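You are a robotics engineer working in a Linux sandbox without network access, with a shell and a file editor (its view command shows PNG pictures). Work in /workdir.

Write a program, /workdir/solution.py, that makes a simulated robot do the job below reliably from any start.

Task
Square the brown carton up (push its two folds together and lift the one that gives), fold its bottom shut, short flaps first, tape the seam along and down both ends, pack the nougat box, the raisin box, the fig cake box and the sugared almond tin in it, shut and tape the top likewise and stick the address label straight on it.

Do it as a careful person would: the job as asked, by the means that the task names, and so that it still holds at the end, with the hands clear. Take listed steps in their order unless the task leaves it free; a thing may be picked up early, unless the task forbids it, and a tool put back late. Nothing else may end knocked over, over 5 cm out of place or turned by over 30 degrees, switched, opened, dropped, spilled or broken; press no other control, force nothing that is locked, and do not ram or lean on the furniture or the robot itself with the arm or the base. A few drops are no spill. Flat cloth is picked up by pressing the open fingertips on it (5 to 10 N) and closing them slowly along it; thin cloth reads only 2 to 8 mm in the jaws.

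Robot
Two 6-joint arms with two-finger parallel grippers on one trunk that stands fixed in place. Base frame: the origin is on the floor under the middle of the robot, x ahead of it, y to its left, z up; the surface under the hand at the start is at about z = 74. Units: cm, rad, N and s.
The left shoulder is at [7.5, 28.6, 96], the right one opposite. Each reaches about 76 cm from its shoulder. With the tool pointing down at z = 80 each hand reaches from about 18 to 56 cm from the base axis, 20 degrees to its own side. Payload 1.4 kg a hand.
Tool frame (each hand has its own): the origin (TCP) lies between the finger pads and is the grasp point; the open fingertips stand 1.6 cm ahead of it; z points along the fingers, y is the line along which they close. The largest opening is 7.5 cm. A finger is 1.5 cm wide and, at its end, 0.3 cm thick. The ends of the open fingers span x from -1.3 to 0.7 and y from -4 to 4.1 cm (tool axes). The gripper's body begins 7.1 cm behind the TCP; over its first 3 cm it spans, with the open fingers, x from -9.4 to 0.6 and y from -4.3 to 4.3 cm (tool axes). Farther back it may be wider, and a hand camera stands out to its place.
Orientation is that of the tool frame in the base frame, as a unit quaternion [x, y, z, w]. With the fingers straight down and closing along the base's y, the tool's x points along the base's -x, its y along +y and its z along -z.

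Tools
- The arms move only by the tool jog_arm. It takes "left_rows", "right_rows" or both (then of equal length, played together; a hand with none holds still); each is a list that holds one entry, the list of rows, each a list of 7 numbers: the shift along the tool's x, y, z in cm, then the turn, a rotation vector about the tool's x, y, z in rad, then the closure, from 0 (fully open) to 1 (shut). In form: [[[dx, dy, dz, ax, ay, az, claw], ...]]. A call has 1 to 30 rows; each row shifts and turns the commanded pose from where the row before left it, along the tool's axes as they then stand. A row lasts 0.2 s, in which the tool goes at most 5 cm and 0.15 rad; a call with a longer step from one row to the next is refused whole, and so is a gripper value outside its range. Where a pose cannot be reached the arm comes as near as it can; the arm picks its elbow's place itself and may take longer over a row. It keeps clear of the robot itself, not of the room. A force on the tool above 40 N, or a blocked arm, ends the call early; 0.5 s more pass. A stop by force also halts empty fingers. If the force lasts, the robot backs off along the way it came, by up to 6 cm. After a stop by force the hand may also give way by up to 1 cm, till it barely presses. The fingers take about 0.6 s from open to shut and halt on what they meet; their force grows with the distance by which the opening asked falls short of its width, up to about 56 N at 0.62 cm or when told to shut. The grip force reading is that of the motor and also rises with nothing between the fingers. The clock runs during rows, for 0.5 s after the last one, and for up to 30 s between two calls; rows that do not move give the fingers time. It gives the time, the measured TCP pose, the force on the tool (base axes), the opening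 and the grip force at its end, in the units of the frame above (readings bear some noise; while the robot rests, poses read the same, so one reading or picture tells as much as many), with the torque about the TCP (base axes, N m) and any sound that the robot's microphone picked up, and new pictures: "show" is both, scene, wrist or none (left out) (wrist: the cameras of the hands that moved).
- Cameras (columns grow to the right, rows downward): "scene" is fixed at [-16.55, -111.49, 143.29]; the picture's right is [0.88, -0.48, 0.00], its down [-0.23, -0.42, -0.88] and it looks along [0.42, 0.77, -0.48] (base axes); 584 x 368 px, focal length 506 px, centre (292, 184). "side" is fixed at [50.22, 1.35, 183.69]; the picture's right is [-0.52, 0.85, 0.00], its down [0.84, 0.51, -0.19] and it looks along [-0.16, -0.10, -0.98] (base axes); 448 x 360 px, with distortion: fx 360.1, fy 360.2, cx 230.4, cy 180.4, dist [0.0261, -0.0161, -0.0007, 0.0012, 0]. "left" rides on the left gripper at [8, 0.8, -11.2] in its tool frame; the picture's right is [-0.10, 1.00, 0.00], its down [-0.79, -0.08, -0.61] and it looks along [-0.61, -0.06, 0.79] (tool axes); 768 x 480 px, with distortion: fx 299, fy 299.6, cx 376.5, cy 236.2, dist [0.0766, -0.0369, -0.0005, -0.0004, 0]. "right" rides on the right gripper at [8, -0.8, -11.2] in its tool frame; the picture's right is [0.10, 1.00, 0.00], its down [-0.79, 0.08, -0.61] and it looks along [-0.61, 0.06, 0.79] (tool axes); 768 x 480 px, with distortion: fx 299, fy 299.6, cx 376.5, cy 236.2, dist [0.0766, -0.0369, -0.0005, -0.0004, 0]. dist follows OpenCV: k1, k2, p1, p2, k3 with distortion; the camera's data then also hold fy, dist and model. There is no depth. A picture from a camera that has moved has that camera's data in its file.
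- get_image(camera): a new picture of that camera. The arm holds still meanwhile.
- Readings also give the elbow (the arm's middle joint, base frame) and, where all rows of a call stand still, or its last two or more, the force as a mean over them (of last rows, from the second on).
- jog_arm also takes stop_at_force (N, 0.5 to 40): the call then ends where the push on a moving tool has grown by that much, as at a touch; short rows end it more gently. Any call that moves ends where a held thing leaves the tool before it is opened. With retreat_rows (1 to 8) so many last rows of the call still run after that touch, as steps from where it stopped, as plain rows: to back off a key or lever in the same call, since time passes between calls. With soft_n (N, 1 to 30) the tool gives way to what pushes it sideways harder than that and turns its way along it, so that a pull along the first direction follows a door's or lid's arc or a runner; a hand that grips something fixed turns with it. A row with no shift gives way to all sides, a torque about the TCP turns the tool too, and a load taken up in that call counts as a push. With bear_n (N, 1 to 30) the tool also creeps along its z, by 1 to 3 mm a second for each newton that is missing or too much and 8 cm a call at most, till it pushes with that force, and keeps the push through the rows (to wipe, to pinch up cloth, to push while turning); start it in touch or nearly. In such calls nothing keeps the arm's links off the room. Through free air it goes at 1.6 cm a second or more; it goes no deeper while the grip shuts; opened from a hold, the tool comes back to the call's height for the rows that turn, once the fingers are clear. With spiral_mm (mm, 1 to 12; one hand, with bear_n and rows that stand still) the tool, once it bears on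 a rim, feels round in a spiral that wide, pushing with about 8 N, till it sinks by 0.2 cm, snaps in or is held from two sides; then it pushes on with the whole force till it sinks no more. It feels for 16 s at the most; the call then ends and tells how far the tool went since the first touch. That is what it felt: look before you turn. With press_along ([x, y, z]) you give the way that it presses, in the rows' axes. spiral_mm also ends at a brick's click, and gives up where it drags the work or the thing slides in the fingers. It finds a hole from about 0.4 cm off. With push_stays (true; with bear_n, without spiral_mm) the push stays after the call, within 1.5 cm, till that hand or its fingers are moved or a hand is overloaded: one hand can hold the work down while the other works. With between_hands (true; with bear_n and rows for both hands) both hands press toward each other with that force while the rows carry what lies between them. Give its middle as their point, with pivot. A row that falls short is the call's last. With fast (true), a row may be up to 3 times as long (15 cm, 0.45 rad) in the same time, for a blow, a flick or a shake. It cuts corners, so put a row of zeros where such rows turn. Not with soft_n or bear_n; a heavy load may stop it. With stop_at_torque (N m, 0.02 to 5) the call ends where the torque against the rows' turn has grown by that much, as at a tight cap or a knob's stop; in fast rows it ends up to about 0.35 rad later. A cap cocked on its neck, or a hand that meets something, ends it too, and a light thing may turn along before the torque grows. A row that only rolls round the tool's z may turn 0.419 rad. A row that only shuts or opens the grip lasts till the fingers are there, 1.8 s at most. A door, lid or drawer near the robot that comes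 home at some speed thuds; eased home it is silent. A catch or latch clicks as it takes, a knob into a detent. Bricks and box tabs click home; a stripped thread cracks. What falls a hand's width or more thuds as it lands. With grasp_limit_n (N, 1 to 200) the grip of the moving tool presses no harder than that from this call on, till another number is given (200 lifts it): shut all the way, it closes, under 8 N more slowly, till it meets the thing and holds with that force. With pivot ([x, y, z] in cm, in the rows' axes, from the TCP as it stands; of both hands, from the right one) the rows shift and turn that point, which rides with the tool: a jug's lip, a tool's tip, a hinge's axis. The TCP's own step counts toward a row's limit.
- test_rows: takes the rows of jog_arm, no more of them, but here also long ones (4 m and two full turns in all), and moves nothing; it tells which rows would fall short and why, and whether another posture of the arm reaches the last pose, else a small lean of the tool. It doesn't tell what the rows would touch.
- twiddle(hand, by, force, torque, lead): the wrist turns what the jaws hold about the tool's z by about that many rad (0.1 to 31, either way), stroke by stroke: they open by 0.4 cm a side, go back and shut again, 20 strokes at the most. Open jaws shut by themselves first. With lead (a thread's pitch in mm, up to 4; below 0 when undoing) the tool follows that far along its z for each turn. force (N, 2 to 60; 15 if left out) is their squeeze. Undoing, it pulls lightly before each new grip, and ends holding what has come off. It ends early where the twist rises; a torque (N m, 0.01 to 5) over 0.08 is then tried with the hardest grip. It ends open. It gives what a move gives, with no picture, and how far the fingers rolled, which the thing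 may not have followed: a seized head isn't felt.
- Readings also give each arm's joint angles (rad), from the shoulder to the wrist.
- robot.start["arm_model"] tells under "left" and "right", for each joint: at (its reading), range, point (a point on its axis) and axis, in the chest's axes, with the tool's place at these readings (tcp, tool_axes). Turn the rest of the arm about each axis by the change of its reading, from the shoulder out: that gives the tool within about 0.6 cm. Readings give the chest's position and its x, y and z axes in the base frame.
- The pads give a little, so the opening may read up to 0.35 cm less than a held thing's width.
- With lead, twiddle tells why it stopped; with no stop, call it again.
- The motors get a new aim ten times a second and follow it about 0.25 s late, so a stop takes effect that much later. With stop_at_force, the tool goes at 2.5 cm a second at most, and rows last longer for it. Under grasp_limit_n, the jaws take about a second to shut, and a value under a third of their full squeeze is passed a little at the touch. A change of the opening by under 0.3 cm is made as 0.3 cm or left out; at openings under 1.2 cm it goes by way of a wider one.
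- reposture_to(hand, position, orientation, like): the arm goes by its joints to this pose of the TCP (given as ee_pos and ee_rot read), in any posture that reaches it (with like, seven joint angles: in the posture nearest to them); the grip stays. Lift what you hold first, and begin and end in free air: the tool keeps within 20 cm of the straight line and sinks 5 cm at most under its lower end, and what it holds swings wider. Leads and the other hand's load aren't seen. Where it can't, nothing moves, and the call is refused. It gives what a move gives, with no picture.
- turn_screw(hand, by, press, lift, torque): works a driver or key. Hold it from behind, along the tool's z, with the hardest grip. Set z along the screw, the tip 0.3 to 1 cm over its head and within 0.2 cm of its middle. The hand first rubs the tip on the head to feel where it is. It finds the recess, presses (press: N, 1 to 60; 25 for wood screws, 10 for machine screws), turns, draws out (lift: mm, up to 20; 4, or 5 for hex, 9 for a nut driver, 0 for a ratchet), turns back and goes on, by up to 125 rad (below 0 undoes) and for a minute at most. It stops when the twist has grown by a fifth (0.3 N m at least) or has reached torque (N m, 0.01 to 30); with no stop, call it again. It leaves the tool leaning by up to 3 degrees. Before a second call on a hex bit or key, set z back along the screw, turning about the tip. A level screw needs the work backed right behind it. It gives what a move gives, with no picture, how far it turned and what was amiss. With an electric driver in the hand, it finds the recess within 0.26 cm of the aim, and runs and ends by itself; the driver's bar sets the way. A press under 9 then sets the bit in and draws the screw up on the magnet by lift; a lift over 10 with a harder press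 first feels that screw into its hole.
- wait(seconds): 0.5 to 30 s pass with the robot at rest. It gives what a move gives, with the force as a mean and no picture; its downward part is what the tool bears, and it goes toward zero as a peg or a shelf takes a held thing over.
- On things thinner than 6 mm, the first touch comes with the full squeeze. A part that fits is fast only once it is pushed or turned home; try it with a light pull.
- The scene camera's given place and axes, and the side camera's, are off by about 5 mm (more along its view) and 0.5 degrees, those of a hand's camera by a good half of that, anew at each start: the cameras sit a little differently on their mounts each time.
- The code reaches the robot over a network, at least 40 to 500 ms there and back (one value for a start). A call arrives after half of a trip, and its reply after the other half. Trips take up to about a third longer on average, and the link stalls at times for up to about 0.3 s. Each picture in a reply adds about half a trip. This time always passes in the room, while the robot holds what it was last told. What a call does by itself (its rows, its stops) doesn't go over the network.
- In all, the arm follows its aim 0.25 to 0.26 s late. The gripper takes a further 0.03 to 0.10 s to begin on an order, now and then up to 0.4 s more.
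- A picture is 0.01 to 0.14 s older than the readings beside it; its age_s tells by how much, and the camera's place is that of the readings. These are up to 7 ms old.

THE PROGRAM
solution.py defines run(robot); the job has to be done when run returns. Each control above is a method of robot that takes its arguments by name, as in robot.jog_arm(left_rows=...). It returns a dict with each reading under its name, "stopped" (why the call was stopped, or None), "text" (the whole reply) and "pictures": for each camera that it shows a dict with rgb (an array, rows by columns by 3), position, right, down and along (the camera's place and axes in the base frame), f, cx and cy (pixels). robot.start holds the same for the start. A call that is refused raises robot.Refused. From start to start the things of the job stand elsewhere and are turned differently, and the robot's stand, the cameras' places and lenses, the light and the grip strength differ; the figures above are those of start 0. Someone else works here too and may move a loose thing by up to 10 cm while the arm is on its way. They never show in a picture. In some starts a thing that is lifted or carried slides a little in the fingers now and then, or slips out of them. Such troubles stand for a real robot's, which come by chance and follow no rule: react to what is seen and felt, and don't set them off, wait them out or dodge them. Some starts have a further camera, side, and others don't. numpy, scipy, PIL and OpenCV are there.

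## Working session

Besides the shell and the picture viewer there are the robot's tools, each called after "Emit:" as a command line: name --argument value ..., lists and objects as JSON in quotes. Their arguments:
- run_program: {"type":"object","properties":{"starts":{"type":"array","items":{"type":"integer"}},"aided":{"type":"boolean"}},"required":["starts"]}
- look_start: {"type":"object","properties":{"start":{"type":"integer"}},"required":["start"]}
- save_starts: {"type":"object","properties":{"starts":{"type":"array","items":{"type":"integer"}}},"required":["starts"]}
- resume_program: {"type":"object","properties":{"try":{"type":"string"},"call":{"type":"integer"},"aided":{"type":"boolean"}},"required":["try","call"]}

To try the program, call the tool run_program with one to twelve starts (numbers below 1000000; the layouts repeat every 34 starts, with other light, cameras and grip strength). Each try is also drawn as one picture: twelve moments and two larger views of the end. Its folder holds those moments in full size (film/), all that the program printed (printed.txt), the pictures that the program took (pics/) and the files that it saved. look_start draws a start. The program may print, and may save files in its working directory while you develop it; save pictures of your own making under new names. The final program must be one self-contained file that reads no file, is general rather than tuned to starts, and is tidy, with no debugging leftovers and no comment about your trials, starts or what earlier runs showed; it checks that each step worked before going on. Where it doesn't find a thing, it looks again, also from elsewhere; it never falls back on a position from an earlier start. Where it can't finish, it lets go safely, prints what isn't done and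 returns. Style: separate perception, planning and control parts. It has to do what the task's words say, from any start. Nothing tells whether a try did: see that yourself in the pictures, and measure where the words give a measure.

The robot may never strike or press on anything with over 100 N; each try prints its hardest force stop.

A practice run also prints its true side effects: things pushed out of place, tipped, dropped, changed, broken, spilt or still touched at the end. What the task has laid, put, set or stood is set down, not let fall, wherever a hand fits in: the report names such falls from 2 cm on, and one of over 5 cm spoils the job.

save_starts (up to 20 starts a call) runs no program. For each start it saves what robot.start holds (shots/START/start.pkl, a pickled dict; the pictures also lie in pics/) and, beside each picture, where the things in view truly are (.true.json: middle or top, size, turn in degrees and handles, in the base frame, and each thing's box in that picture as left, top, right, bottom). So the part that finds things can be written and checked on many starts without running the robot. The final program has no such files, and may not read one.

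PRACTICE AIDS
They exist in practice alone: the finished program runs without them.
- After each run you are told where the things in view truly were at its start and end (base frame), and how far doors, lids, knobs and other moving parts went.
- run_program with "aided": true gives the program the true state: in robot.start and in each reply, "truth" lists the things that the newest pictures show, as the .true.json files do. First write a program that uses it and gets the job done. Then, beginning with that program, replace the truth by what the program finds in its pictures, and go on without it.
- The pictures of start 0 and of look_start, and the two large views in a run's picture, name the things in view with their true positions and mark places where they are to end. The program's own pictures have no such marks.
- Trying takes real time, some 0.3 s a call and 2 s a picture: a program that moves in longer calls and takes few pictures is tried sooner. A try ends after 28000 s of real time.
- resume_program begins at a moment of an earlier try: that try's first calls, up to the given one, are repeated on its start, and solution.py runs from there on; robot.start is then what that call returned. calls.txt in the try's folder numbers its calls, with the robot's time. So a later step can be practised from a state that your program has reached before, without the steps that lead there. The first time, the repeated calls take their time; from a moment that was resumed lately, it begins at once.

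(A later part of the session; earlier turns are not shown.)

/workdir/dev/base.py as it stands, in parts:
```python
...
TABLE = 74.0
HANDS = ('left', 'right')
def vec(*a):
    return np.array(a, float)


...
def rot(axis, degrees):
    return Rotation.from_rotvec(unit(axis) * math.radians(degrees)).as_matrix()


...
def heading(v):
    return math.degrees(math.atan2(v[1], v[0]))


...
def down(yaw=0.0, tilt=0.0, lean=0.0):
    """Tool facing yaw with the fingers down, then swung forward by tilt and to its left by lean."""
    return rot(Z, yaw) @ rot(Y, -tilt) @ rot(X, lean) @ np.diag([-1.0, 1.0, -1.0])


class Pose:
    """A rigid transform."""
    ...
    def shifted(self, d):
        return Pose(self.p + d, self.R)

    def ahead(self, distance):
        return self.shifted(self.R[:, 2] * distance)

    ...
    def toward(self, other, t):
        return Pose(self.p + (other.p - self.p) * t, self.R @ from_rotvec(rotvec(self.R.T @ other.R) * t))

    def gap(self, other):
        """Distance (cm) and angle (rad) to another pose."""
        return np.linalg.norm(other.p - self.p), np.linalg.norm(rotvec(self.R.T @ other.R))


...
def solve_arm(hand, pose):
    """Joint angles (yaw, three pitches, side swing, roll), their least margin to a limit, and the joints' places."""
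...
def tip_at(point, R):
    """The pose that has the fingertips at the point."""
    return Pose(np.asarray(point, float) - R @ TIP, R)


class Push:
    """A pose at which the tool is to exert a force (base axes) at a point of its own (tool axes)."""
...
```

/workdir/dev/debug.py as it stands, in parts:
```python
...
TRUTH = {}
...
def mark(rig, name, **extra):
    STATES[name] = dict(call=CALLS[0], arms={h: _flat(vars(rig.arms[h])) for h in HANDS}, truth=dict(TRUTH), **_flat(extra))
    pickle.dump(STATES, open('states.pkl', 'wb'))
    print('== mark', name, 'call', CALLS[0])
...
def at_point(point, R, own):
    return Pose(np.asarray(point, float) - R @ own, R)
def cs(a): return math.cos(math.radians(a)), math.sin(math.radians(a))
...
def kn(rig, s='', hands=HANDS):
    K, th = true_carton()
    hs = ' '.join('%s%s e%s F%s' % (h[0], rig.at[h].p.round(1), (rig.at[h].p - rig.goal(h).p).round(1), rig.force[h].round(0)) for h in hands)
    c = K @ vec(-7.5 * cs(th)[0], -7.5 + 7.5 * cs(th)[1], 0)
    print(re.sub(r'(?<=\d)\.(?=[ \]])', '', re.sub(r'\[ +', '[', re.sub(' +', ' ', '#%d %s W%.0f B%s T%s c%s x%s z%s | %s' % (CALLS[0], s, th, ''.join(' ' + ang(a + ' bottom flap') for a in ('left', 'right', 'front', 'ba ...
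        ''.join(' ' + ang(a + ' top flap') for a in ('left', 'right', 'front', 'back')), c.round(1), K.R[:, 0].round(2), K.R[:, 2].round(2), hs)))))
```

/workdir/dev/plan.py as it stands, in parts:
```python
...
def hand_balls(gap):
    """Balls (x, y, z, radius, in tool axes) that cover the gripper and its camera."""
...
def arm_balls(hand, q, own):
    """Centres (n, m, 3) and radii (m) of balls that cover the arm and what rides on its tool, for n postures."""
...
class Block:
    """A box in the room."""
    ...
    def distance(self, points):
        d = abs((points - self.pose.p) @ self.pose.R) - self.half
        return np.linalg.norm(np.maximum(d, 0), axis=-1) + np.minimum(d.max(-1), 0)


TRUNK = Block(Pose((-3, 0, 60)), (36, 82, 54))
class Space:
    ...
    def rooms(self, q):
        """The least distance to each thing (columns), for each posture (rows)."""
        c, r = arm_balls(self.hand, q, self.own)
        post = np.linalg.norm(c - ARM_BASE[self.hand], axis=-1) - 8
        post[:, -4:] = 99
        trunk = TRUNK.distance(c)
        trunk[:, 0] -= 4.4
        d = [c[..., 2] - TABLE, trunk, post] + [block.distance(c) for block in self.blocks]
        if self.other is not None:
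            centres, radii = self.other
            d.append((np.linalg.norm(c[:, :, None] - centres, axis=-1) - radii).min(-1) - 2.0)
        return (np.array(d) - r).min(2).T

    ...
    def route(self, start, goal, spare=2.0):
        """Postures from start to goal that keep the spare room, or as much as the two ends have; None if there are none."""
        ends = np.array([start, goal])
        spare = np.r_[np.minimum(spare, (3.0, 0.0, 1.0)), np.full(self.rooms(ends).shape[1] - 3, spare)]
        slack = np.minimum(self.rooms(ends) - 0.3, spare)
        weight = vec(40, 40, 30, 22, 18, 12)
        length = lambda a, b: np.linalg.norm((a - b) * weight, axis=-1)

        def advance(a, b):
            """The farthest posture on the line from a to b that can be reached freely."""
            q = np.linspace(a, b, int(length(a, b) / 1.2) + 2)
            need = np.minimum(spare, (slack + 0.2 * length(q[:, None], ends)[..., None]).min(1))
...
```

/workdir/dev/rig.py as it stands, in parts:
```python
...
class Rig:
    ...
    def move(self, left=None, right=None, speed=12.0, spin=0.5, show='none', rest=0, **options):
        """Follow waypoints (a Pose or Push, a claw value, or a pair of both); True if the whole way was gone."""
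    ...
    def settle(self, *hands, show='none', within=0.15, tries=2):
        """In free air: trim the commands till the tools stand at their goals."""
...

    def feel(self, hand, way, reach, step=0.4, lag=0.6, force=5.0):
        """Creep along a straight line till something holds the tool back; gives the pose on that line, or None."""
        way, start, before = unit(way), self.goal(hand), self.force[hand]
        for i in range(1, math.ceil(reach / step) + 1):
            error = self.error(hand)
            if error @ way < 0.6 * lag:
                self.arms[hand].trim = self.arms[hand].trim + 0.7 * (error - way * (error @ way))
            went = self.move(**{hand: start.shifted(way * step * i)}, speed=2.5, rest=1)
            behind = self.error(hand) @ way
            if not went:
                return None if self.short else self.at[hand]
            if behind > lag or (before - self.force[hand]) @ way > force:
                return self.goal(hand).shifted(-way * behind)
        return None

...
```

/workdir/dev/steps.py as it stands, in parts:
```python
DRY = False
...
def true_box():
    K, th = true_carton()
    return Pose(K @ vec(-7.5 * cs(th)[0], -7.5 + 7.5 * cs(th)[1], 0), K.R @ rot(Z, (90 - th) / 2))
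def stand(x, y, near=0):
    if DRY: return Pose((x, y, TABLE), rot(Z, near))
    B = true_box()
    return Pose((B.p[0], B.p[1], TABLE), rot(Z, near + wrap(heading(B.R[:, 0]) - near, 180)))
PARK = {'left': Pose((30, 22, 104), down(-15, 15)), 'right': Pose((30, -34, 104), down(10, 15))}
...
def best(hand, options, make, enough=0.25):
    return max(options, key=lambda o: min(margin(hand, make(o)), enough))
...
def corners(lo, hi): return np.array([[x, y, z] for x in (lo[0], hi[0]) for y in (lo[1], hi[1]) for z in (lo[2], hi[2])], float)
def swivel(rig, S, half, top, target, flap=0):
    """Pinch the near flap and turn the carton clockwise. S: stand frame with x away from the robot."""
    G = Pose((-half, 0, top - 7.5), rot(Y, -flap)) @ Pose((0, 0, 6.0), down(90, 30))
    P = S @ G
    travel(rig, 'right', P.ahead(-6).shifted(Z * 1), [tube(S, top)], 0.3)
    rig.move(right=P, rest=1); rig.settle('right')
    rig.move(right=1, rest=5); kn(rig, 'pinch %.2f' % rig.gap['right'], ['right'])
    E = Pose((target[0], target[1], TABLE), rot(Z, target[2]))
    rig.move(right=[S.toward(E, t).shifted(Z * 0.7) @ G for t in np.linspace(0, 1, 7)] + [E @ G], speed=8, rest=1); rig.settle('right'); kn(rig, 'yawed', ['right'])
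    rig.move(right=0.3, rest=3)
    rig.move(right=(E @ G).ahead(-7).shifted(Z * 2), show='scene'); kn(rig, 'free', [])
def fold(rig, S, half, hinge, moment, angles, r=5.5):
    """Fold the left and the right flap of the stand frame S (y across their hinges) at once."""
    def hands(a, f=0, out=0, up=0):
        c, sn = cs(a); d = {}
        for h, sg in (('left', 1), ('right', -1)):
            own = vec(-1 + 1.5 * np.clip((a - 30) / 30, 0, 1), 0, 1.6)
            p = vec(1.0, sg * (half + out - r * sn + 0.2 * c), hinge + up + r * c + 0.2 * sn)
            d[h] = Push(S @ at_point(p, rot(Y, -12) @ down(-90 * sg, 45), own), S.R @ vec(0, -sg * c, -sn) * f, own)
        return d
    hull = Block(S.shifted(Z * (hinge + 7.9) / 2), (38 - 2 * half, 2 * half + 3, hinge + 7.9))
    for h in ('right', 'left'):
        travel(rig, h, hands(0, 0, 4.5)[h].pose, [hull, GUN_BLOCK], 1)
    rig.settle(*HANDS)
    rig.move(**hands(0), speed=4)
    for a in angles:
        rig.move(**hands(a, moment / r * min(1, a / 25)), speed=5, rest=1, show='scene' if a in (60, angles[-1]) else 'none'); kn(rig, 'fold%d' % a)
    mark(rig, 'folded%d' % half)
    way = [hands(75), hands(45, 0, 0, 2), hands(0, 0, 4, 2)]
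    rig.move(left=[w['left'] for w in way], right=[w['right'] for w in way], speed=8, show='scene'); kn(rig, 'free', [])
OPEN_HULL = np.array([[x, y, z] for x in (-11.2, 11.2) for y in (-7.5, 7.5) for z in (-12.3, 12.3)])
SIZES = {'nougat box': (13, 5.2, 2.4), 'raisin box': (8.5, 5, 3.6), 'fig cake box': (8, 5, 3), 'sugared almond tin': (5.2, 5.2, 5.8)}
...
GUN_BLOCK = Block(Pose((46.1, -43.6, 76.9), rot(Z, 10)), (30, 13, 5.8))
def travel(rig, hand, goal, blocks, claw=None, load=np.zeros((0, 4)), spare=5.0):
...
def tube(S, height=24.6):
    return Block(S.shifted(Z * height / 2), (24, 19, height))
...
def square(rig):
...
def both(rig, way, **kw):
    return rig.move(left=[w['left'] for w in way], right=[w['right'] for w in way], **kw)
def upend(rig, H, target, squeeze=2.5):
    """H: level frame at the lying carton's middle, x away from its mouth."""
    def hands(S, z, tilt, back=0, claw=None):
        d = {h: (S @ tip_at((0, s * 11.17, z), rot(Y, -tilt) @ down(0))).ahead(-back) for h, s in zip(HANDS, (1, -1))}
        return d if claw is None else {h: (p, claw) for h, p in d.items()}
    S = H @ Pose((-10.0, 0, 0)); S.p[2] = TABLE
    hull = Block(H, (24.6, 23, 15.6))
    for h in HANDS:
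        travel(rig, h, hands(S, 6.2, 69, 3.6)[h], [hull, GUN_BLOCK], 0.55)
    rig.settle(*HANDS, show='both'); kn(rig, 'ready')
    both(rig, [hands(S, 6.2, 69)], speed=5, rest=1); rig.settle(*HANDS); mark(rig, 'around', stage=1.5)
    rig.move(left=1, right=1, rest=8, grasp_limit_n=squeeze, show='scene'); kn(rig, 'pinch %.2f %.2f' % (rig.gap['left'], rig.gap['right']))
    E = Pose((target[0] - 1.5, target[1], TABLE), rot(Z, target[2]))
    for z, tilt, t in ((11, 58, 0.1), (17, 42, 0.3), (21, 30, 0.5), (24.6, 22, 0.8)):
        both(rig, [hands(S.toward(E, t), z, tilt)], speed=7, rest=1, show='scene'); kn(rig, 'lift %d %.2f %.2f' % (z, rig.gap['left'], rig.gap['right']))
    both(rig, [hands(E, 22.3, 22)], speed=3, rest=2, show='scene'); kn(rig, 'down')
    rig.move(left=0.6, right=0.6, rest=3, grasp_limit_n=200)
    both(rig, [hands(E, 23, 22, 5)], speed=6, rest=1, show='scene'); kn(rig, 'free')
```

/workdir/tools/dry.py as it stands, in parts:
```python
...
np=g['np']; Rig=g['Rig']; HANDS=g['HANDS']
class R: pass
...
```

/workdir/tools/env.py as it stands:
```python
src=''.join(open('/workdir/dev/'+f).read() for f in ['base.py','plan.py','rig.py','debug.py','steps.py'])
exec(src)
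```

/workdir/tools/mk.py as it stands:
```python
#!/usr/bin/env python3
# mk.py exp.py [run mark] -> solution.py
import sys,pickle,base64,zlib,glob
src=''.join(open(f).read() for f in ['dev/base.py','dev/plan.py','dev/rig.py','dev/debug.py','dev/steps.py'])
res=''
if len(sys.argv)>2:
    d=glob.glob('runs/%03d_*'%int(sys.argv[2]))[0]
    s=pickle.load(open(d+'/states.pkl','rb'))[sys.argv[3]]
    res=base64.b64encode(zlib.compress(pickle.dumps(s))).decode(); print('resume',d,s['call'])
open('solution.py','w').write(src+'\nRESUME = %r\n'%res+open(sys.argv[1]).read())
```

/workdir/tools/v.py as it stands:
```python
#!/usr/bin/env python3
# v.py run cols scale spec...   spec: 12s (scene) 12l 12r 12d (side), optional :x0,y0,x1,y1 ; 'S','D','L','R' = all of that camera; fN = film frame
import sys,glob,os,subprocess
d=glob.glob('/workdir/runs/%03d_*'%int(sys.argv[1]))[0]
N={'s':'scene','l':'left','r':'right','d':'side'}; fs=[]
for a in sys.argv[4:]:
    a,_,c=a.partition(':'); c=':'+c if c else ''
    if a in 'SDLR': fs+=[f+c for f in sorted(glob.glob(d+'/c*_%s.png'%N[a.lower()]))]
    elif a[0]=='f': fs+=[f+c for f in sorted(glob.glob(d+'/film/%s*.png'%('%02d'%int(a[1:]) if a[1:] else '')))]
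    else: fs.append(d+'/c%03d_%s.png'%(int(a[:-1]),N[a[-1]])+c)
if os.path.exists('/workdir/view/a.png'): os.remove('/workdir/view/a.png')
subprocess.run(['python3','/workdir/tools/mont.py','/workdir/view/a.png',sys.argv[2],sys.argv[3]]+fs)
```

Emit:
resume_program --try "047_start42" --call 50 --aided true

```text
start 42: the program ran to its end; ended at 112 s after 4 calls; force stops 0; side effects: none; picture: runs/051_start42/film.png
truly, at the start (base frame, cm): brown carton middle [44.7, -4.5, 74.2], turned -90.0 degrees; nougat box middle [39.6, 37.1, 75.2], turned -98.0 degrees; brown carton inside top [40.5, -4.5, 81.8], turned -90.0 degrees; raisin box middle [32.9, 23.4, 75.8], turned 22.0 degrees; fig cake box middle [29.1, 12.1, 75.5], turned 95.0 degrees; sugared almond tin middle [50.3, 34.2, 76.9], turned -42.0 degrees; address label middle [55.2, 23.0, 81.5], turned -90.0 degrees; brown carton front bottom flap middle [36.1, -4.5, 74.2], turned to 0.0 degrees (shut 90.0, open 0.0); brown carton left bottom flap middle [36.5, -1.0, 74.8], turned to 0.0 degrees (shut 90.0, open 0.0); brown carton back bottom flap middle [36.1, -19.5, 75.1], turned to 0.0 degrees (shut 90.0, open 0.0); brown carton left wall middle [44.7, -1.0, 74.8], turned to 2.0 degrees (shut 90.0, open 0.0); brown carton right bottom flap middle [36.5, -23.0, 74.4], turned to -0.0 degrees (shut 90.0, open 0.0); brown carton back wall middle [44.7, -19.5, 75.1], turned to 178.0 degrees (shut 90.0, open 0.0); brown carton right wall middle [44.7, -23.0, 74.4], turned to 2.0 degrees (shut 90.0, open 0.0); label feeder middle [57.8, 23.0, 77.7], turned -90.0 degrees; brown carton left top flap middle [52.9, -1.0, 74.8], turned to 0.0 degrees (shut 90.0, open 0.0)
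truly, at the end (base frame, cm): brown carton middle [46.6, -3.9, 74.2], turned -91.0 degrees; nougat box middle [39.6, 37.1, 75.2], turned -98.0 degrees; brown carton inside top [42.4, -3.8, 81.9], turned -91.0 degrees; raisin box middle [32.9, 23.4, 75.8], turned 22.0 degrees; fig cake box middle [29.1, 12.1, 75.5], turned 95.0 degrees; sugared almond tin middle [50.3, 34.2, 76.9], turned -42.0 degrees; address label middle [55.2, 23.0, 81.5], turned -90.0 degrees; brown carton left bottom flap middle [38.5, 7.3, 81.9], turned to 0.2 degrees (shut 90.0, open 0.0); brown carton right wall middle [46.5, -15.1, 81.9], turned to 89.4 degrees (shut 90.0, open 0.0); brown carton right bottom flap middle [38.2, -14.9, 81.9], turned to 1.4 degrees (shut 90.0, open 0.0); brown carton right top flap middle [54.7, -15.2, 81.8], turned to -0.0 degrees (shut 90.0, open 0.0); brown carton left wall middle [46.7, 7.3, 81.9], turned to 89.4 degrees (shut 90.0, open 0.0); brown carton front bottom flap middle [38.0, -3.8, 74.2], turned to -0.0 degrees (shut 90.0, open 0.0); brown carton back wall middle [46.6, -4.0, 89.5], turned to 90.6 degrees (shut 90.0, open 0.0); brown carton back bottom flap middle [38.0, -3.9, 89.6], turned to -0.6 degrees (shut 90.0, open 0.0); brown carton back top flap middle [55.2, -4.1, 89.5], turned to 0.0 degrees (shut 90.0, open 0.0)
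truly, parts that move: brown carton front bottom flap turns from 90 (shut) to 0 (open) degrees: 0 at the start, -1 to 0 on the way, -0 at the end; brown carton left bottom flap turns from 90 (shut) to 0 (open) degrees: 0 at the start, 0 to 0.2 on the way, 0.2 at the end; brown carton back bottom flap turns from 90 (shut) to 0 (open) degrees: 0 at the start, -0.6 to 0 on the way, -0.6 at the end; brown carton left wall turns from 90 (shut) to 0 (open) degrees: 2 at the start, 2 to 89.4 on the way, 89.4 at the end; brown carton right bottom flap turns from 90 (shut) to 0 (open) degrees: -0 at the start, -0.1 to 2.2 on the way, 1.4 at the end; brown carton back wall turns from 90 (shut) to 0 (open) degrees: 178 at the start, 45 to 178 on the way, 90.6 at the end; brown carton right wall turns from 90 (shut) to 0 (open) degrees: 2 at the start, 2 to 135 on the way, 89.4 at the end; brown carton left top flap turns from 90 (shut) to 0 (open) degrees: 0 at the start, 0 to 0 on the way, 0 at the end
travel left margin 0.36 [-1.09  0.38  2.69 -0.82  0.96  0.58] room [1.05 0.46] [ 2.2  0.5 13.5  0.9 43.4 22.  10.2  4.2 27.1 17.5 38.5 25.3]
!! #53 left  row 23 (row 23: the arm would meet the robot's body; short by 1.3 cm and 0.07 rad)
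#54 abort W89 B 0 1 -0 -1 T 0~ -0 1~ 0 c[46.6 -3.9 81.9] x[0.01 1 -0 ] z[1 -0.01 -0 ] | l[31.7 9.8 80.7] e[-4.5 -1.2 -11.7] F[-0 0 -1] r[43.9 -21.3 86.2] e[0 0.1 0 ] F[-1 1 1]
```

```bash
cd /workdir && cat > /tmp/s3.py <<'E'
exec(open('/workdir/tools/env.py').read())
L=pickle.load(open('/workdir/runs/051_start42/log.pkl','rb'))
for e in L:
    print(e['call'],e['name'],len(e['args'].get('left_rows',[[]])[0]),e.get('left_ee_pos'),e.get('left_joint angles'))
e=L[2]; P=Pose(e['left_ee_pos'],Rotation.from_quat(e['left_ee_rot']).as_matrix())
q,m,J=solve_arm('left',P); print(q,J)
own=hand_balls(3); c,r=arm_balls('left',q,own); d=TRUNK.distance(c)[0]-r; i=np.argsort(d)[:6]; print(np.c_[i,c[0,i],d[i]], c[0,0], d[0])
print(e['text'][:600])
E
python3 /tmp/s3.py; python3 tools/v.py 51 1 1.5 54s
```

```text
51 jog_arm 4 [28.19, -6.61, 82.82] [1.272, 0.717, 0.0, 1.597, 0.625, 2.15, -0.36]
52 jog_arm 29 [35.98, 11.16, 92.05] [1.011, 0.234, 0.0, 2.69, -1.145, 2.803, 0.211]
53 jog_arm 28 [31.66, 9.75, 80.67] [1.051, 0.384, 0.0, 2.714, -0.791, 2.506, 0.475]
54 get_image 0 None None
[-1.05  0.38  2.71 -0.79  0.94  0.48] [[  6.99  28.26  96.  ]
 [ 11.92  19.67 120.47]
 [ 15.43  13.55  96.26]
 [ 18.16   8.79  91.29]]
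[[31.   17.32 10.75 77.84  0.22]
 [32.   18.16  8.79 91.29  1.12]
 [30.   18.71 10.13 81.77  2.51]
 [29.   20.18  9.59 85.12  3.98]
 [34.   15.43 13.55 96.26  4.07]
 [28.   22.4   8.88 89.44  4.7 ]] [24.24  8.92 88.64] 6.382481946678448
time: 111.1
left_ee_pos: [31.66, 9.75, 80.67]
left_ee_rot: [0.056, 0.834, 0.048, 0.546]
left_contact_force: [-0.4, 0.1, -1.1]
left_torque: [0.0, -0.03, 0.01]
left_finger_gap: 3.41
left_gripper_force: 0.1
left_joint angles: [1.051, 0.384, 0.0, 2.714, -0.791, 2.506, 0.475]
left_elbow: [11.91, 19.69, 120.49]
left hand out of reach, approached as far as the arm can: row 23 (row 23: the arm would meet the robot's body; short by 1.3 cm and 0.07 rad)
right_ee_pos: [43.93, -21.34, 86.15]
right_ee_rot: [0.065, 0.855, 0.509, 0.076]
right_contact_force: [-0.6, 0.8, 0.9]
right_torque: [0.01, 0.01, -0.01]
```

View /workdir/view/a.png

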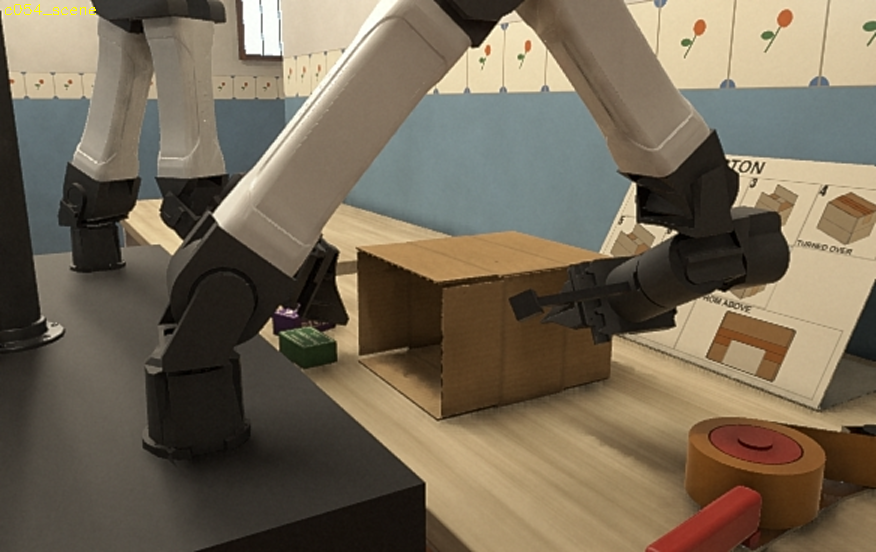

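```bash
cd /workdir && sed -i 's/np.minimum(spare, (3.0, 0.0, 1.0))/np.minimum(spare, (3.0, 1.0, 1.0))/; s/        trunk = TRUNK.distance(c)$/        trunk = TRUNK.distance(c) - 1.0/' dev/plan.py && cat > dev/exp.py <<'E'
def experiment(rig, s):
    stage = s['stage'] if s else 0
    if stage < 1:
        square(rig); mark(rig, 'square', stage=1)
    if stage < 1.2:
        T = lambda x, z: tip_at((x, -3.9, z), rot(Y, -25) @ down(-90))
        rig.move(left=[T(36, 78), T(36, 75)], speed=6, rest=1)
        rig.move(left=[Push(T(36, 74.4), (0, 0, -3)), Push(T(40.5, 74.4), (1.2, 0, -3))], speed=3, rest=1)
        rig.move(left=[T(40.3, 76), T(33, 82), T(30, 90)], speed=6, show='scene'); kn(rig, 'pushed', [])
        if DRY:
            for t in TRUTH.values():
                if 'now' in t or t['name'] == 'brown carton': t['centre'] = list(vec(*t['centre']) + X * 4)
    if stage < 2:
        B = true_box()
        H = Pose(B.p, rot(Z, heading(B.R[:, 2])))
        upend(rig, H, (42, -4, 0)); mark(rig, 'up', stage=2)
E
python3 tools/mk.py dev/exp.py 47 square && python3 tools/dry.py 8
```

```text
resume runs/047_start42 50
== mark around call 58
== mark up call 66
dry time 45 s, calls 66
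```

Emit:
resume_program --try "047_start42" --call 50 --aided true

```text
start 42: the program ran to its end; ended at 155 s after 21 calls; force stops 0; side effects: none; picture: runs/052_start42/film.png
truly, at the start (base frame, cm): brown carton middle [44.7, -4.5, 74.2], turned -90.0 degrees; nougat box middle [39.6, 37.1, 75.2], turned -98.0 degrees; brown carton inside top [40.5, -4.5, 81.8], turned -90.0 degrees; raisin box middle [32.9, 23.4, 75.8], turned 22.0 degrees; fig cake box middle [29.1, 12.1, 75.5], turned 95.0 degrees; sugared almond tin middle [50.3, 34.2, 76.9], turned -42.0 degrees; address label middle [55.2, 23.0, 81.5], turned -90.0 degrees; brown carton front bottom flap middle [36.1, -4.5, 74.2], turned to 0.0 degrees (shut 90.0, open 0.0); brown carton left bottom flap middle [36.5, -1.0, 74.8], turned to 0.0 degrees (shut 90.0, open 0.0); brown carton back bottom flap middle [36.1, -19.5, 75.1], turned to 0.0 degrees (shut 90.0, open 0.0); brown carton left wall middle [44.7, -1.0, 74.8], turned to 2.0 degrees (shut 90.0, open 0.0); brown carton right bottom flap middle [36.5, -23.0, 74.4], turned to -0.0 degrees (shut 90.0, open 0.0); brown carton back wall middle [44.7, -19.5, 75.1], turned to 178.0 degrees (shut 90.0, open 0.0); brown carton right wall middle [44.7, -23.0, 74.4], turned to 2.0 degrees (shut 90.0, open 0.0); label feeder middle [57.8, 23.0, 77.7], turned -90.0 degrees; brown carton left top flap middle [52.9, -1.0, 74.8], turned to 0.0 degrees (shut 90.0, open 0.0)
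truly, at the end (base frame, cm): brown carton middle [36.4, -4.1, 74.2], turned -90.0 degrees; nougat box middle [39.6, 37.1, 75.2], turned -98.0 degrees; brown carton inside top [32.2, -4.1, 81.8], turned -90.0 degrees; raisin box middle [32.9, 23.4, 75.8], turned 22.0 degrees; fig cake box middle [29.1, 12.1, 75.5], turned 95.0 degrees; sugared almond tin middle [50.3, 34.2, 76.9], turned -42.0 degrees; address label middle [55.2, 23.0, 81.5], turned -90.0 degrees; brown carton back wall middle [36.4, -4.7, 89.5], turned to 92.4 degrees (shut 90.0, open 0.0); brown carton back top flap middle [45.1, -4.7, 89.5], turned to 0.2 degrees (shut 90.0, open 0.0); brown carton back bottom flap middle [27.8, -4.7, 89.5], turned to 0.4 degrees (shut 90.0, open 0.0); brown carton right wall middle [36.5, -15.6, 81.9], turned to 87.6 degrees (shut 90.0, open 0.0); brown carton left wall middle [36.4, 6.8, 81.9], turned to 87.6 degrees (shut 90.0, open 0.0); brown carton left top flap middle [44.7, 6.8, 81.9], turned to 0.0 degrees (shut 90.0, open 0.0); brown carton right top flap middle [44.7, -15.5, 81.8], turned to -0.0 degrees (shut 90.0, open 0.0); brown carton right bottom flap middle [28.2, -15.6, 81.8], turned to -0.4 degrees (shut 90.0, open 0.0); brown carton left bottom flap middle [28.2, 6.7, 81.9], turned to 0.7 degrees (shut 90.0, open 0.0)
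truly, parts that move: brown carton front bottom flap turns from 90 (shut) to 0 (open) degrees: 0 at the start, 0 to 0 on the way, 0 at the end; brown carton left bottom flap turns from 90 (shut) to 0 (open) degrees: 0 at the start, -0.5 to 0.9 on the way, 0.7 at the end; brown carton back bottom flap turns from 90 (shut) to 0 (open) degrees: 0 at the start, -0.6 to 1.1 on the way, 0.4 at the end; brown carton left wall turns from 90 (shut) to 0 (open) degrees: 2 at the start, 2 to 89.8 on the way, 87.6 at the end; brown carton right bottom flap turns from 90 (shut) to 0 (open) degrees: -0 at the start, -1.3 to 1.4 on the way, -0.4 at the end; brown carton back wall turns from 90 (shut) to 0 (open) degrees: 178 at the start, 90.2 to 178 on the way, 92.4 at the end; brown carton right wall turns from 90 (shut) to 0 (open) degrees: 2 at the start, 2 to 89.8 on the way, 87.6 at the end; brown carton left top flap turns from 90 (shut) to 0 (open) degrees: 0 at the start, 0 to 0 on the way, 0 at the end
#53 pushed W88 B 0 1 -0 1 T 0~ -0 1~ 0 c[50.5 -4.4 81.9] x[-0 1 0] z[1 0 0] | 
#60 ready W88 B 0 1 -0 1 T 0 -0 1~ 0~ c[50.5 -4.4 81.9] x[-0 1 0] z[1 0 -0] | l[35.4 6.9 81.5] e[-0.1 0.2 -0.3] F[-0 0 -2] r[35.7 -15.5 81.8] e[0.1 0.1 -0.1] F[0 0 -0]
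== mark around call 63
#64 pinch 0.34 0.34 W90 B -0 -1 0 1 T 0 -0 1~ 0~ c[50.8 -4.2 81.9] x[0.01 1 0 ] z[1 -0.01 -0 ] | l[38.9 6.4 80.5] e[0 -0.4 -0.1] F[1 -1 1] r[39.2 -15.1 80.6] e[0.2 0.5 0.1] F[-1 0 1]
#65 lift 11 0.34 0.36 W89 B -0 -1 0 1 T 0 -0 1~ 0~ c[50.5 -4.1 84.6] x[-0 1 -0.01] z[0.98 -0 -0.21] | l[38.6 6.4 85.5] e[-0.4 -0.4 -0.1] F[-1 1 -2] r[39 -14.9 85.8] e[-0 0.7 0.1] F[0 1 -2]
#66 lift 17 0.34 0.34 W90 B 0 -1 0 1 T 0 -0 1~ 0~ c[50.2 -4.2 87.8] x[0.01 1 -0.01] z[0.88 -0.01 -0.48] | l[39.1 6.5 91.9] e[-0.1 -0.4 -0.1] F[-2 -1 -1] r[39.2 -14.9 92 ] e[-0.1 0.6 0 ] F[-1 -0 -0]
#67 lift 21 0.34 0.34 W90 B 1 -1 0 1 T 0 -0 1~ 0~ c[49.3 -4.1 89.8] x[0 1 -0.02] z[0.76 -0.01 -0.65] | l[39.2 6.6 95.8] e[-0.2 -0.4 -0.4] F[-2 0 -1] r[39.5 -14.8 96 ] e[-0 0.6 -0.2] F[-1 0 -2]
#68 lift 24 0.34 0.34 W90 B 1 -0 0 1 T 0 -0 1~ 0~ c[48.5 -4.1 92.3] x[0 1 -0.02] z[0.65 -0.01 -0.76] | l[39.5 6.7 99.7] e[-0.2 -0.4 -0.3] F[-2 1 -2] r[39.6 -14.8 99.8] e[-0 0.5 -0.1] F[-2 -1 -1]
#69 down W90 B 1 -0 0 1 T 0 -0 1~ 0~ c[48.4 -4 90.1] x[0 1 -0.02] z[0.64 -0.01 -0.77] | l[39.4 6.7 97.6] e[-0.2 -0.5 -0.1] F[1 -3 0] r[39.6 -14.7 97.7] e[-0 0.5 0 ] F[0 2 0]
#71 free W88 B 1 -0 0~ 0 T 0 -0 1~ 0 c[34.9 -4.3 82.8] x[-0 1 0] z[0.99 0 0.11] | l[37.7 7.1 103 ] e[-0.1 -0 -0 ] F[0 1 -0] r[37.8 -15 103 ] e[0 0.1 -0.1] F[-1 1 -0]
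== mark up call 71
```

```bash
cd /workdir
python3 - <<'E'
s=open('dev/steps.py').read()
i=s.index('def upend')
s=s[:i]+'''def upend(rig, H, target, ready=False):
    """H: level frame at the lying carton's middle, x away from its mouth."""
    def hands(S, turn, tilt, back=0, lift=0):
        z = 22.3 * cs(turn)[1] + 6.2 * cs(turn)[0] + lift
        return {h: (S @ tip_at((0, s * 11.17, z), rot(Y, -tilt) @ down(0))).ahead(-back) for h, s in zip(HANDS, (1, -1))}
    S = H @ Pose((-10.0, 0, 0)); S.p[2] = TABLE
    if not ready:
        for h in HANDS:
            travel(rig, h, hands(S, 0, 69, 3.6)[h], [Block(H, (24.6, 23, 15.6)), GUN_BLOCK], 0.55)
        rig.settle(*HANDS)
        both(rig, [hands(S, 0, 69)], speed=5, rest=1); rig.settle(*HANDS); mark(rig, 'around', stage=1.5)
    rig.move(left=1, right=1, rest=6, grasp_limit_n=10); kn(rig, 'pinch %.2f %.2f' % (rig.gap['left'], rig.gap['right']), [])
    E = Pose((target[0] - 1.3, target[1], TABLE), rot(Z, target[2]))
    M = S.toward(E, 0.5)
    both(rig, [hands(S.toward(M, a / 50), a, 69 - a, 0, 0.8) for a in range(10, 50, 10)] + [hands(M, 50, 19, 0, 0.3)], speed=8, rest=1, show='scene'); kn(rig, 'half', [])
    for h in HANDS:
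        rig.move(**{h: 0.6}, rest=2)
        rig.move(**{h: hands(M, 50, 60, 0, 0.3)[h]}, rest=1); rig.settle(h)
        rig.move(**{h: 1}, rest=6, show='scene'); kn(rig, 'regrip %.2f %.2f' % (rig.gap['left'], rig.gap['right']), [])
    both(rig, [hands(M.toward(E, (a - 50) / 40), a, 110 - a, 0, 1.0) for a in range(60, 91, 10)] + [hands(E, 90, 20)], speed=8, rest=2, show='scene'); kn(rig, 'down')
    rig.move(left=0.6, right=0.6, rest=3)
    both(rig, [hands(E, 90, 20, 5)], speed=6, rest=1, show='scene'); kn(rig, 'free', [])
'''
open('dev/steps.py','w').write(s)
E
cat > dev/exp.py <<'E'
def experiment(rig, s):
    stage = s['stage'] if s else 0
    if stage < 2:
        B = true_box()
        H = Pose(B.p, rot(Z, heading(B.R[:, 2])))
        upend(rig, H, (42, -4, 0), True); mark(rig, 'up', stage=2)
    assert DRY or true_box().p[2] > 85.5
    if stage < 3:
        fold(rig, stand(42, -4, 90) @ Pose(R=rot(Z, -90)), 11, 16.7, 30, (20, 40, 60, 90, 120)); mark(rig, 'shorts', stage=3)
E
python3 tools/mk.py dev/exp.py 52 around && python3 tools/dry.py 8
```

```text
resume runs/052_start42 63
== mark up call 74
== mark folded11 call 82
== mark shorts call 83
dry time 49 s, calls 83
```

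Emit:
resume_program --try "052_start42" --call 63 --aided true

```text
start 42: the program ran to its end; ended at 199 s after 23 calls; force stops 0; side effects: none; picture: runs/053_start42/film.png
truly, at the start (base frame, cm): brown carton middle [44.7, -4.5, 74.2], turned -90.0 degrees; nougat box middle [39.6, 37.1, 75.2], turned -98.0 degrees; brown carton inside top [40.5, -4.5, 81.8], turned -90.0 degrees; raisin box middle [32.9, 23.4, 75.8], turned 22.0 degrees; fig cake box middle [29.1, 12.1, 75.5], turned 95.0 degrees; sugared almond tin middle [50.3, 34.2, 76.9], turned -42.0 degrees; address label middle [55.2, 23.0, 81.5], turned -90.0 degrees; brown carton front bottom flap middle [36.1, -4.5, 74.2], turned to 0.0 degrees (shut 90.0, open 0.0); brown carton left bottom flap middle [36.5, -1.0, 74.8], turned to 0.0 degrees (shut 90.0, open 0.0); brown carton back bottom flap middle [36.1, -19.5, 75.1], turned to 0.0 degrees (shut 90.0, open 0.0); brown carton left wall middle [44.7, -1.0, 74.8], turned to 2.0 degrees (shut 90.0, open 0.0); brown carton right bottom flap middle [36.5, -23.0, 74.4], turned to -0.0 degrees (shut 90.0, open 0.0); brown carton back wall middle [44.7, -19.5, 75.1], turned to 178.0 degrees (shut 90.0, open 0.0); brown carton right wall middle [44.7, -23.0, 74.4], turned to 2.0 degrees (shut 90.0, open 0.0); label feeder middle [57.8, 23.0, 77.7], turned -90.0 degrees; brown carton left top flap middle [52.9, -1.0, 74.8], turned to 0.0 degrees (shut 90.0, open 0.0)
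truly, at the end (base frame, cm): brown carton middle [36.0, -5.3, 86.4], turned -79.0 degrees; nougat box middle [39.6, 37.1, 75.2], turned -98.0 degrees; brown carton inside top [43.5, -3.7, 90.6], turned -79.0 degrees; raisin box middle [32.9, 23.4, 75.8], turned 22.0 degrees; fig cake box middle [29.1, 12.1, 75.5], turned 95.0 degrees; sugared almond tin middle [50.3, 34.2, 76.9], turned -42.0 degrees; address label middle [55.2, 23.0, 81.5], turned -90.0 degrees; brown carton left bottom flap middle [41.4, 6.8, 94.6], turned to 1.1 degrees (shut 90.0, open 0.0); brown carton right bottom flap middle [45.7, -14.7, 94.6], turned to 4.9 degrees (shut 90.0, open 0.0); brown carton right wall middle [45.8, -15.0, 86.4], turned to 87.3 degrees (shut 90.0, open 0.0); brown carton left wall middle [41.3, 6.9, 86.4], turned to 87.3 degrees (shut 90.0, open 0.0); brown carton front bottom flap middle [36.0, -5.3, 95.0], turned to -0.0 degrees (shut 90.0, open 0.0); brown carton back bottom flap middle [51.1, -2.9, 95.0], turned to 1.1 degrees (shut 90.0, open 0.0); brown carton right top flap middle [45.7, -15.0, 78.1], turned to 0.0 degrees (shut 90.0, open 0.0); brown carton left top flap middle [41.3, 6.9, 78.1], turned to -0.0 degrees (shut 90.0, open 0.0); brown carton back wall middle [51.1, -2.9, 86.4], turned to 92.7 degrees (shut 90.0, open 0.0)
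truly, parts that move: brown carton front bottom flap turns from 90 (shut) to 0 (open) degrees: 0 at the start, 0 to 0 on the way, -0 at the end; brown carton left bottom flap turns from 90 (shut) to 0 (open) degrees: 0 at the start, -0.5 to 14.7 on the way, 1.1 at the end; brown carton back bottom flap turns from 90 (shut) to 0 (open) degrees: 0 at the start, -0.6 to 1.1 on the way, 1.1 at the end; brown carton left wall turns from 90 (shut) to 0 (open) degrees: 2 at the start, 2 to 90.4 on the way, 87.3 at the end; brown carton right bottom flap turns from 90 (shut) to 0 (open) degrees: -0 at the start, -1.3 to 17.2 on the way, 4.9 at the end; brown carton back wall turns from 90 (shut) to 0 (open) degrees: 178 at the start, 89.6 to 178 on the way, 92.7 at the end; brown carton right wall turns from 90 (shut) to 0 (open) degrees: 2 at the start, 2 to 90.4 on the way, 87.3 at the end; brown carton left top flap turns from 90 (shut) to 0 (open) degrees: 0 at the start, 0 to 0 on the way, -0 at the end
#64 pinch 0.31 0.31 W90 B -0 -1 0 1 T 0 -0 1~ 0~ c[50.8 -4.2 81.9] x[0.01 1 0 ] z[1 -0.01 -0 ] | 
#65 half W90 B 1 -0 0 1 T 0 -0 1~ 0~ c[48.5 -4.1 88.9] x[0.02 1 -0.01] z[0.63 -0.02 -0.78] | 
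#70 regrip 0.31 0.31 W89 B 1 -1 0 1 T 0 -0 1~ 0~ c[48.4 -4 88.8] x[0.01 1 -0.03] z[0.63 -0.03 -0.78] | 
#73 regrip 0.31 0.34 W90 B -0 1 0 1 T -0 0 1~ 0~ c[48.5 -4.3 88.5] x[0 1 -0] z[0.62 -0 -0.78] | 
#74 down W89 B 1 1 0 1 T -0 0 1~ 0~ c[42.3 -4 86.7] x[-0.02 1 0 ] z[-0.03 -0 -1 ] | l[40.2 6.6 98.2] e[0.2 -0.6 0.5] F[2 -0 1] r[40 -14.6 97.9] e[0.1 0.5 0.2] F[0 2 4]
#76 free W89 B 1 1 -0 1 T -0 0 1~ 0~ c[41.7 -3.9 86.4] x[-0.02 1 -0 ] z[0 -0 -1] | 
== mark up call 76
#81 fold20 W89 B 10 13 -0 1 T -0 0 1~ 0~ c[41.7 -3.8 86.4] x[-0.02 1 -0 ] z[0 -0 -1] | l[42.3 7.7 95.6] e[-0.2 0.5 -0.8] F[-1 5 1] r[42.6 -15.3 96.3] e[-0.2 -0.2 -0.1] F[0 -5 1]
#82 fold40 W89 B 10 17 -0 1 T -0 0 1~ 0~ c[41.7 -3.8 86.4] x[-0.02 1 -0 ] z[0 -0 -1] | l[42.5 7.7 93.8] e[0.1 2.6 -2 ] F[-0 10 1] r[42.5 -15.1 94.9] e[-0.1 -2.1 -0.9] F[-0 -10 3]
#83 fold60 W89 B 12 12 -0 1 T -0 0 1~ 0~ c[41.7 -3.8 86.4] x[-0.02 1 -0 ] z[0 -0 -1] | l[42.4 7.8 92.6] e[0.1 4.6 -2.4] F[-0 13 4] r[42.3 -15.6 92.7] e[-0.1 -4.5 -2.4] F[0 -12 4]
#84 fold90 W89 B 15 15 -0 1 T -0 0 1~ 0~ c[43.3 -3.7 86.3] x[-0.02 1 -0 ] z[-0.01 -0 -1 ] | l[43.8 7.7 92 ] e[1.5 5.4 -0.3] F[-0 15 17] r[44.3 -15.5 92.1] e[1.9 -5.3 -0.2] F[-0 -15 14]
#85 fold120 W89 B 14 16 -0 1 T -0 0 1~ 0~ c[44.2 -3.8 86.1] x[-0.02 1 -0 ] z[-0.02 -0 -1 ] | l[46.1 7.8 91.7] e[3.8 4.9 2.1] F[-1 12 17] r[46.5 -15.7 91.8] e[4.1 -4.9 2.3] F[-1 -13 16]
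== mark folded11 call 85
#86 free W87 B 1 5 -0 1 T -0 0 1~ 0~ c[43.5 -4.1 86.4] x[-0.2 0.98 0 ] z[-0 0 -1] | 
== mark shorts call 86
```

```bash
cd /workdir
python3 - <<'E'
s=open('dev/rig.py').read()
s=s.replace('''    def feel(self''','''    def track(self, within=0.5, tries=3, speed=6.0, show='none', **goals):
        """In contact: go to the goals, and lean the commands on till the tools have come there; True if they have."""
        for _ in range(tries):
            if not self.move(**goals, speed=speed, rest=1, show=show):
                return False
            errors = {h: self.error(h) for h in goals}
            for h, error in errors.items():
                self.arms[h].trim = self.arms[h].trim + 0.8 * error
            if max(map(np.linalg.norm, errors.values())) < within:
                return True
        return False

    def feel(self''')
open('dev/rig.py','w').write(s)
s=open('dev/steps.py').read()
i=s.index('def fold('); j=s.index('OPEN_HULL')
s=s[:i]+'''def fold(rig, S, half, hinge, moment, angles, r=5.8):
    """Fold the left and the right flap of the stand frame S (y across their hinges) at once."""
    def hands(a, f=0, out=0, up=0):
        c, sn = cs(a); d = {}
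        for h, sg in (('left', 1), ('right', -1)):
            own = vec(-1 + 1.5 * np.clip((a - 30) / 30, 0, 1), 0, 1.6)
            p = vec(0, sg * (half + out - r * sn + 0.2 * c), hinge + up + r * c + 0.2 * sn)
            d[h] = Push(S @ at_point(p, rot(Y, -12) @ down(-90 * sg, 45), own), S.R @ vec(0, -sg * c, -sn) * f, own)
        return d
    hull = Block(S.shifted(Z * (hinge + 7.9) / 2), (38 - 2 * half, 2 * half + 3, hinge + 7.9))
    for h in ('right', 'left'):
        travel(rig, h, hands(0, 0, 4.5)[h].pose, [hull, GUN_BLOCK], 1)
    rig.settle(*HANDS)
    rig.move(**hands(0), speed=4)
    for a in angles:
        rig.track(**hands(a, moment / r * min(1, a / 12)), within=0.7, show='scene' if a in (60, angles[-1]) else 'none'); kn(rig, 'fold%d' % a)
    mark(rig, 'folded%d' % half)
    return hands
def unfold(rig, hands):
    way = [hands(75), hands(45, 0, 0, 2), hands(0, 0, 4, 2)]
    both(rig, way, speed=8, show='scene'); kn(rig, 'free', [])
'''+s[j:]
open('dev/steps.py','w').write(s)
E
cat > dev/exp.py <<'E'
def experiment(rig, s):
    stage = s['stage'] if s else 0
    if stage < 3:
        unfold(rig, fold(rig, stand(42, -4, 90) @ Pose(R=rot(Z, -90)), 11.17, 16.75, 36, (12, 25, 40, 60, 85, 115))); mark(rig, 'shorts', stage=3)
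    assert DRY or TRUTH['left bottom flap']['now'] > 70
    if stage < 4:
        travel(rig, 'left', PARK['left'], [tube(stand(42, -4, 90))])
        swivel(rig, stand(42, -4, 90) @ Pose(R=rot(Z, -90)), 7.67, 24.65, (41, -4, -90)); mark(rig, 'swivel', stage=4)
    if stage < 5:
        fold(rig, stand(41, -4, 0), 7.67, 17.15, 50, (12, 25, 40, 60, 80, 90)); mark(rig, 'longs', stage=5)
E
python3 tools/mk.py dev/exp.py 53 up && python3 tools/dry.py 8
```

```text
resume runs/053_start42 76
== mark folded11 call 85
== mark shorts call 86
DRY #93 swivel:721 experiment:831 right margin 0.03 [ 0.9   0.69  0.62  1.5  -0.41 -0.83] trunk 24.4
== mark swivel call 93
DRY #94 fold:733 experiment:833 right margin 0.04 [ 0.88  0.65  0.65  1.49 -0.4  -0.79] trunk 24.0
== mark folded7 call 102
== mark longs call 102
dry time 63 s, calls 102
```

```bash
cd /workdir && python3 - <<'E'
s=open('dev/steps.py').read()
i=s.index('def swivel('); j=s.index('def fold(')
s=s[:i]+'''def swivel(rig, S, half, top, target, flap=0):
    """Pinch the near flap and turn the carton clockwise. S: stand frame with x away from the robot."""
    E = Pose((target[0], target[1], TABLE), rot(Z, target[2]))
    grips = [Pose((-half, 0, top - 7.5), rot(Y, -flap)) @ tip_at((0, y, 5.2), down(90, t)) for t in (30, 20, 40) for y in (-3, 0, -6)]
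    G = best('right', grips, lambda G: [S.toward(E, t) @ G.ahead(-b).shifted(Z) for t in (0, 0.5, 1) for b in (0, 5)])
    P = S @ G
    travel(rig, 'right', P.ahead(-6).shifted(Z * 1), [tube(S @ Pose(R=rot(Z, 90)), top)], 0.4)
    rig.move(right=P, rest=1); rig.settle('right')
    rig.move(right=1, rest=6, grasp_limit_n=15); kn(rig, 'pinch %.2f' % rig.gap['right'], ['right'])
    rig.move(right=[S.toward(E, t).shifted(Z * 0.7) @ G for t in np.linspace(0, 1, 7)] + [E @ G], speed=8, rest=1); rig.settle('right'); kn(rig, 'yawed', ['right'])
    rig.move(right=0.4, rest=3)
    rig.move(right=(E @ G).ahead(-5).shifted(Z * 1), show='scene'); kn(rig, 'free', [])
'''+s[j:]
open('dev/steps.py','w').write(s)
E
python3 tools/mk.py dev/exp.py 53 up && python3 tools/dry.py 8
```

```text
resume runs/053_start42 76
== mark folded11 call 85
== mark shorts call 86
== mark swivel call 93
== mark folded7 call 102
== mark longs call 102
dry time 65 s, calls 102
```

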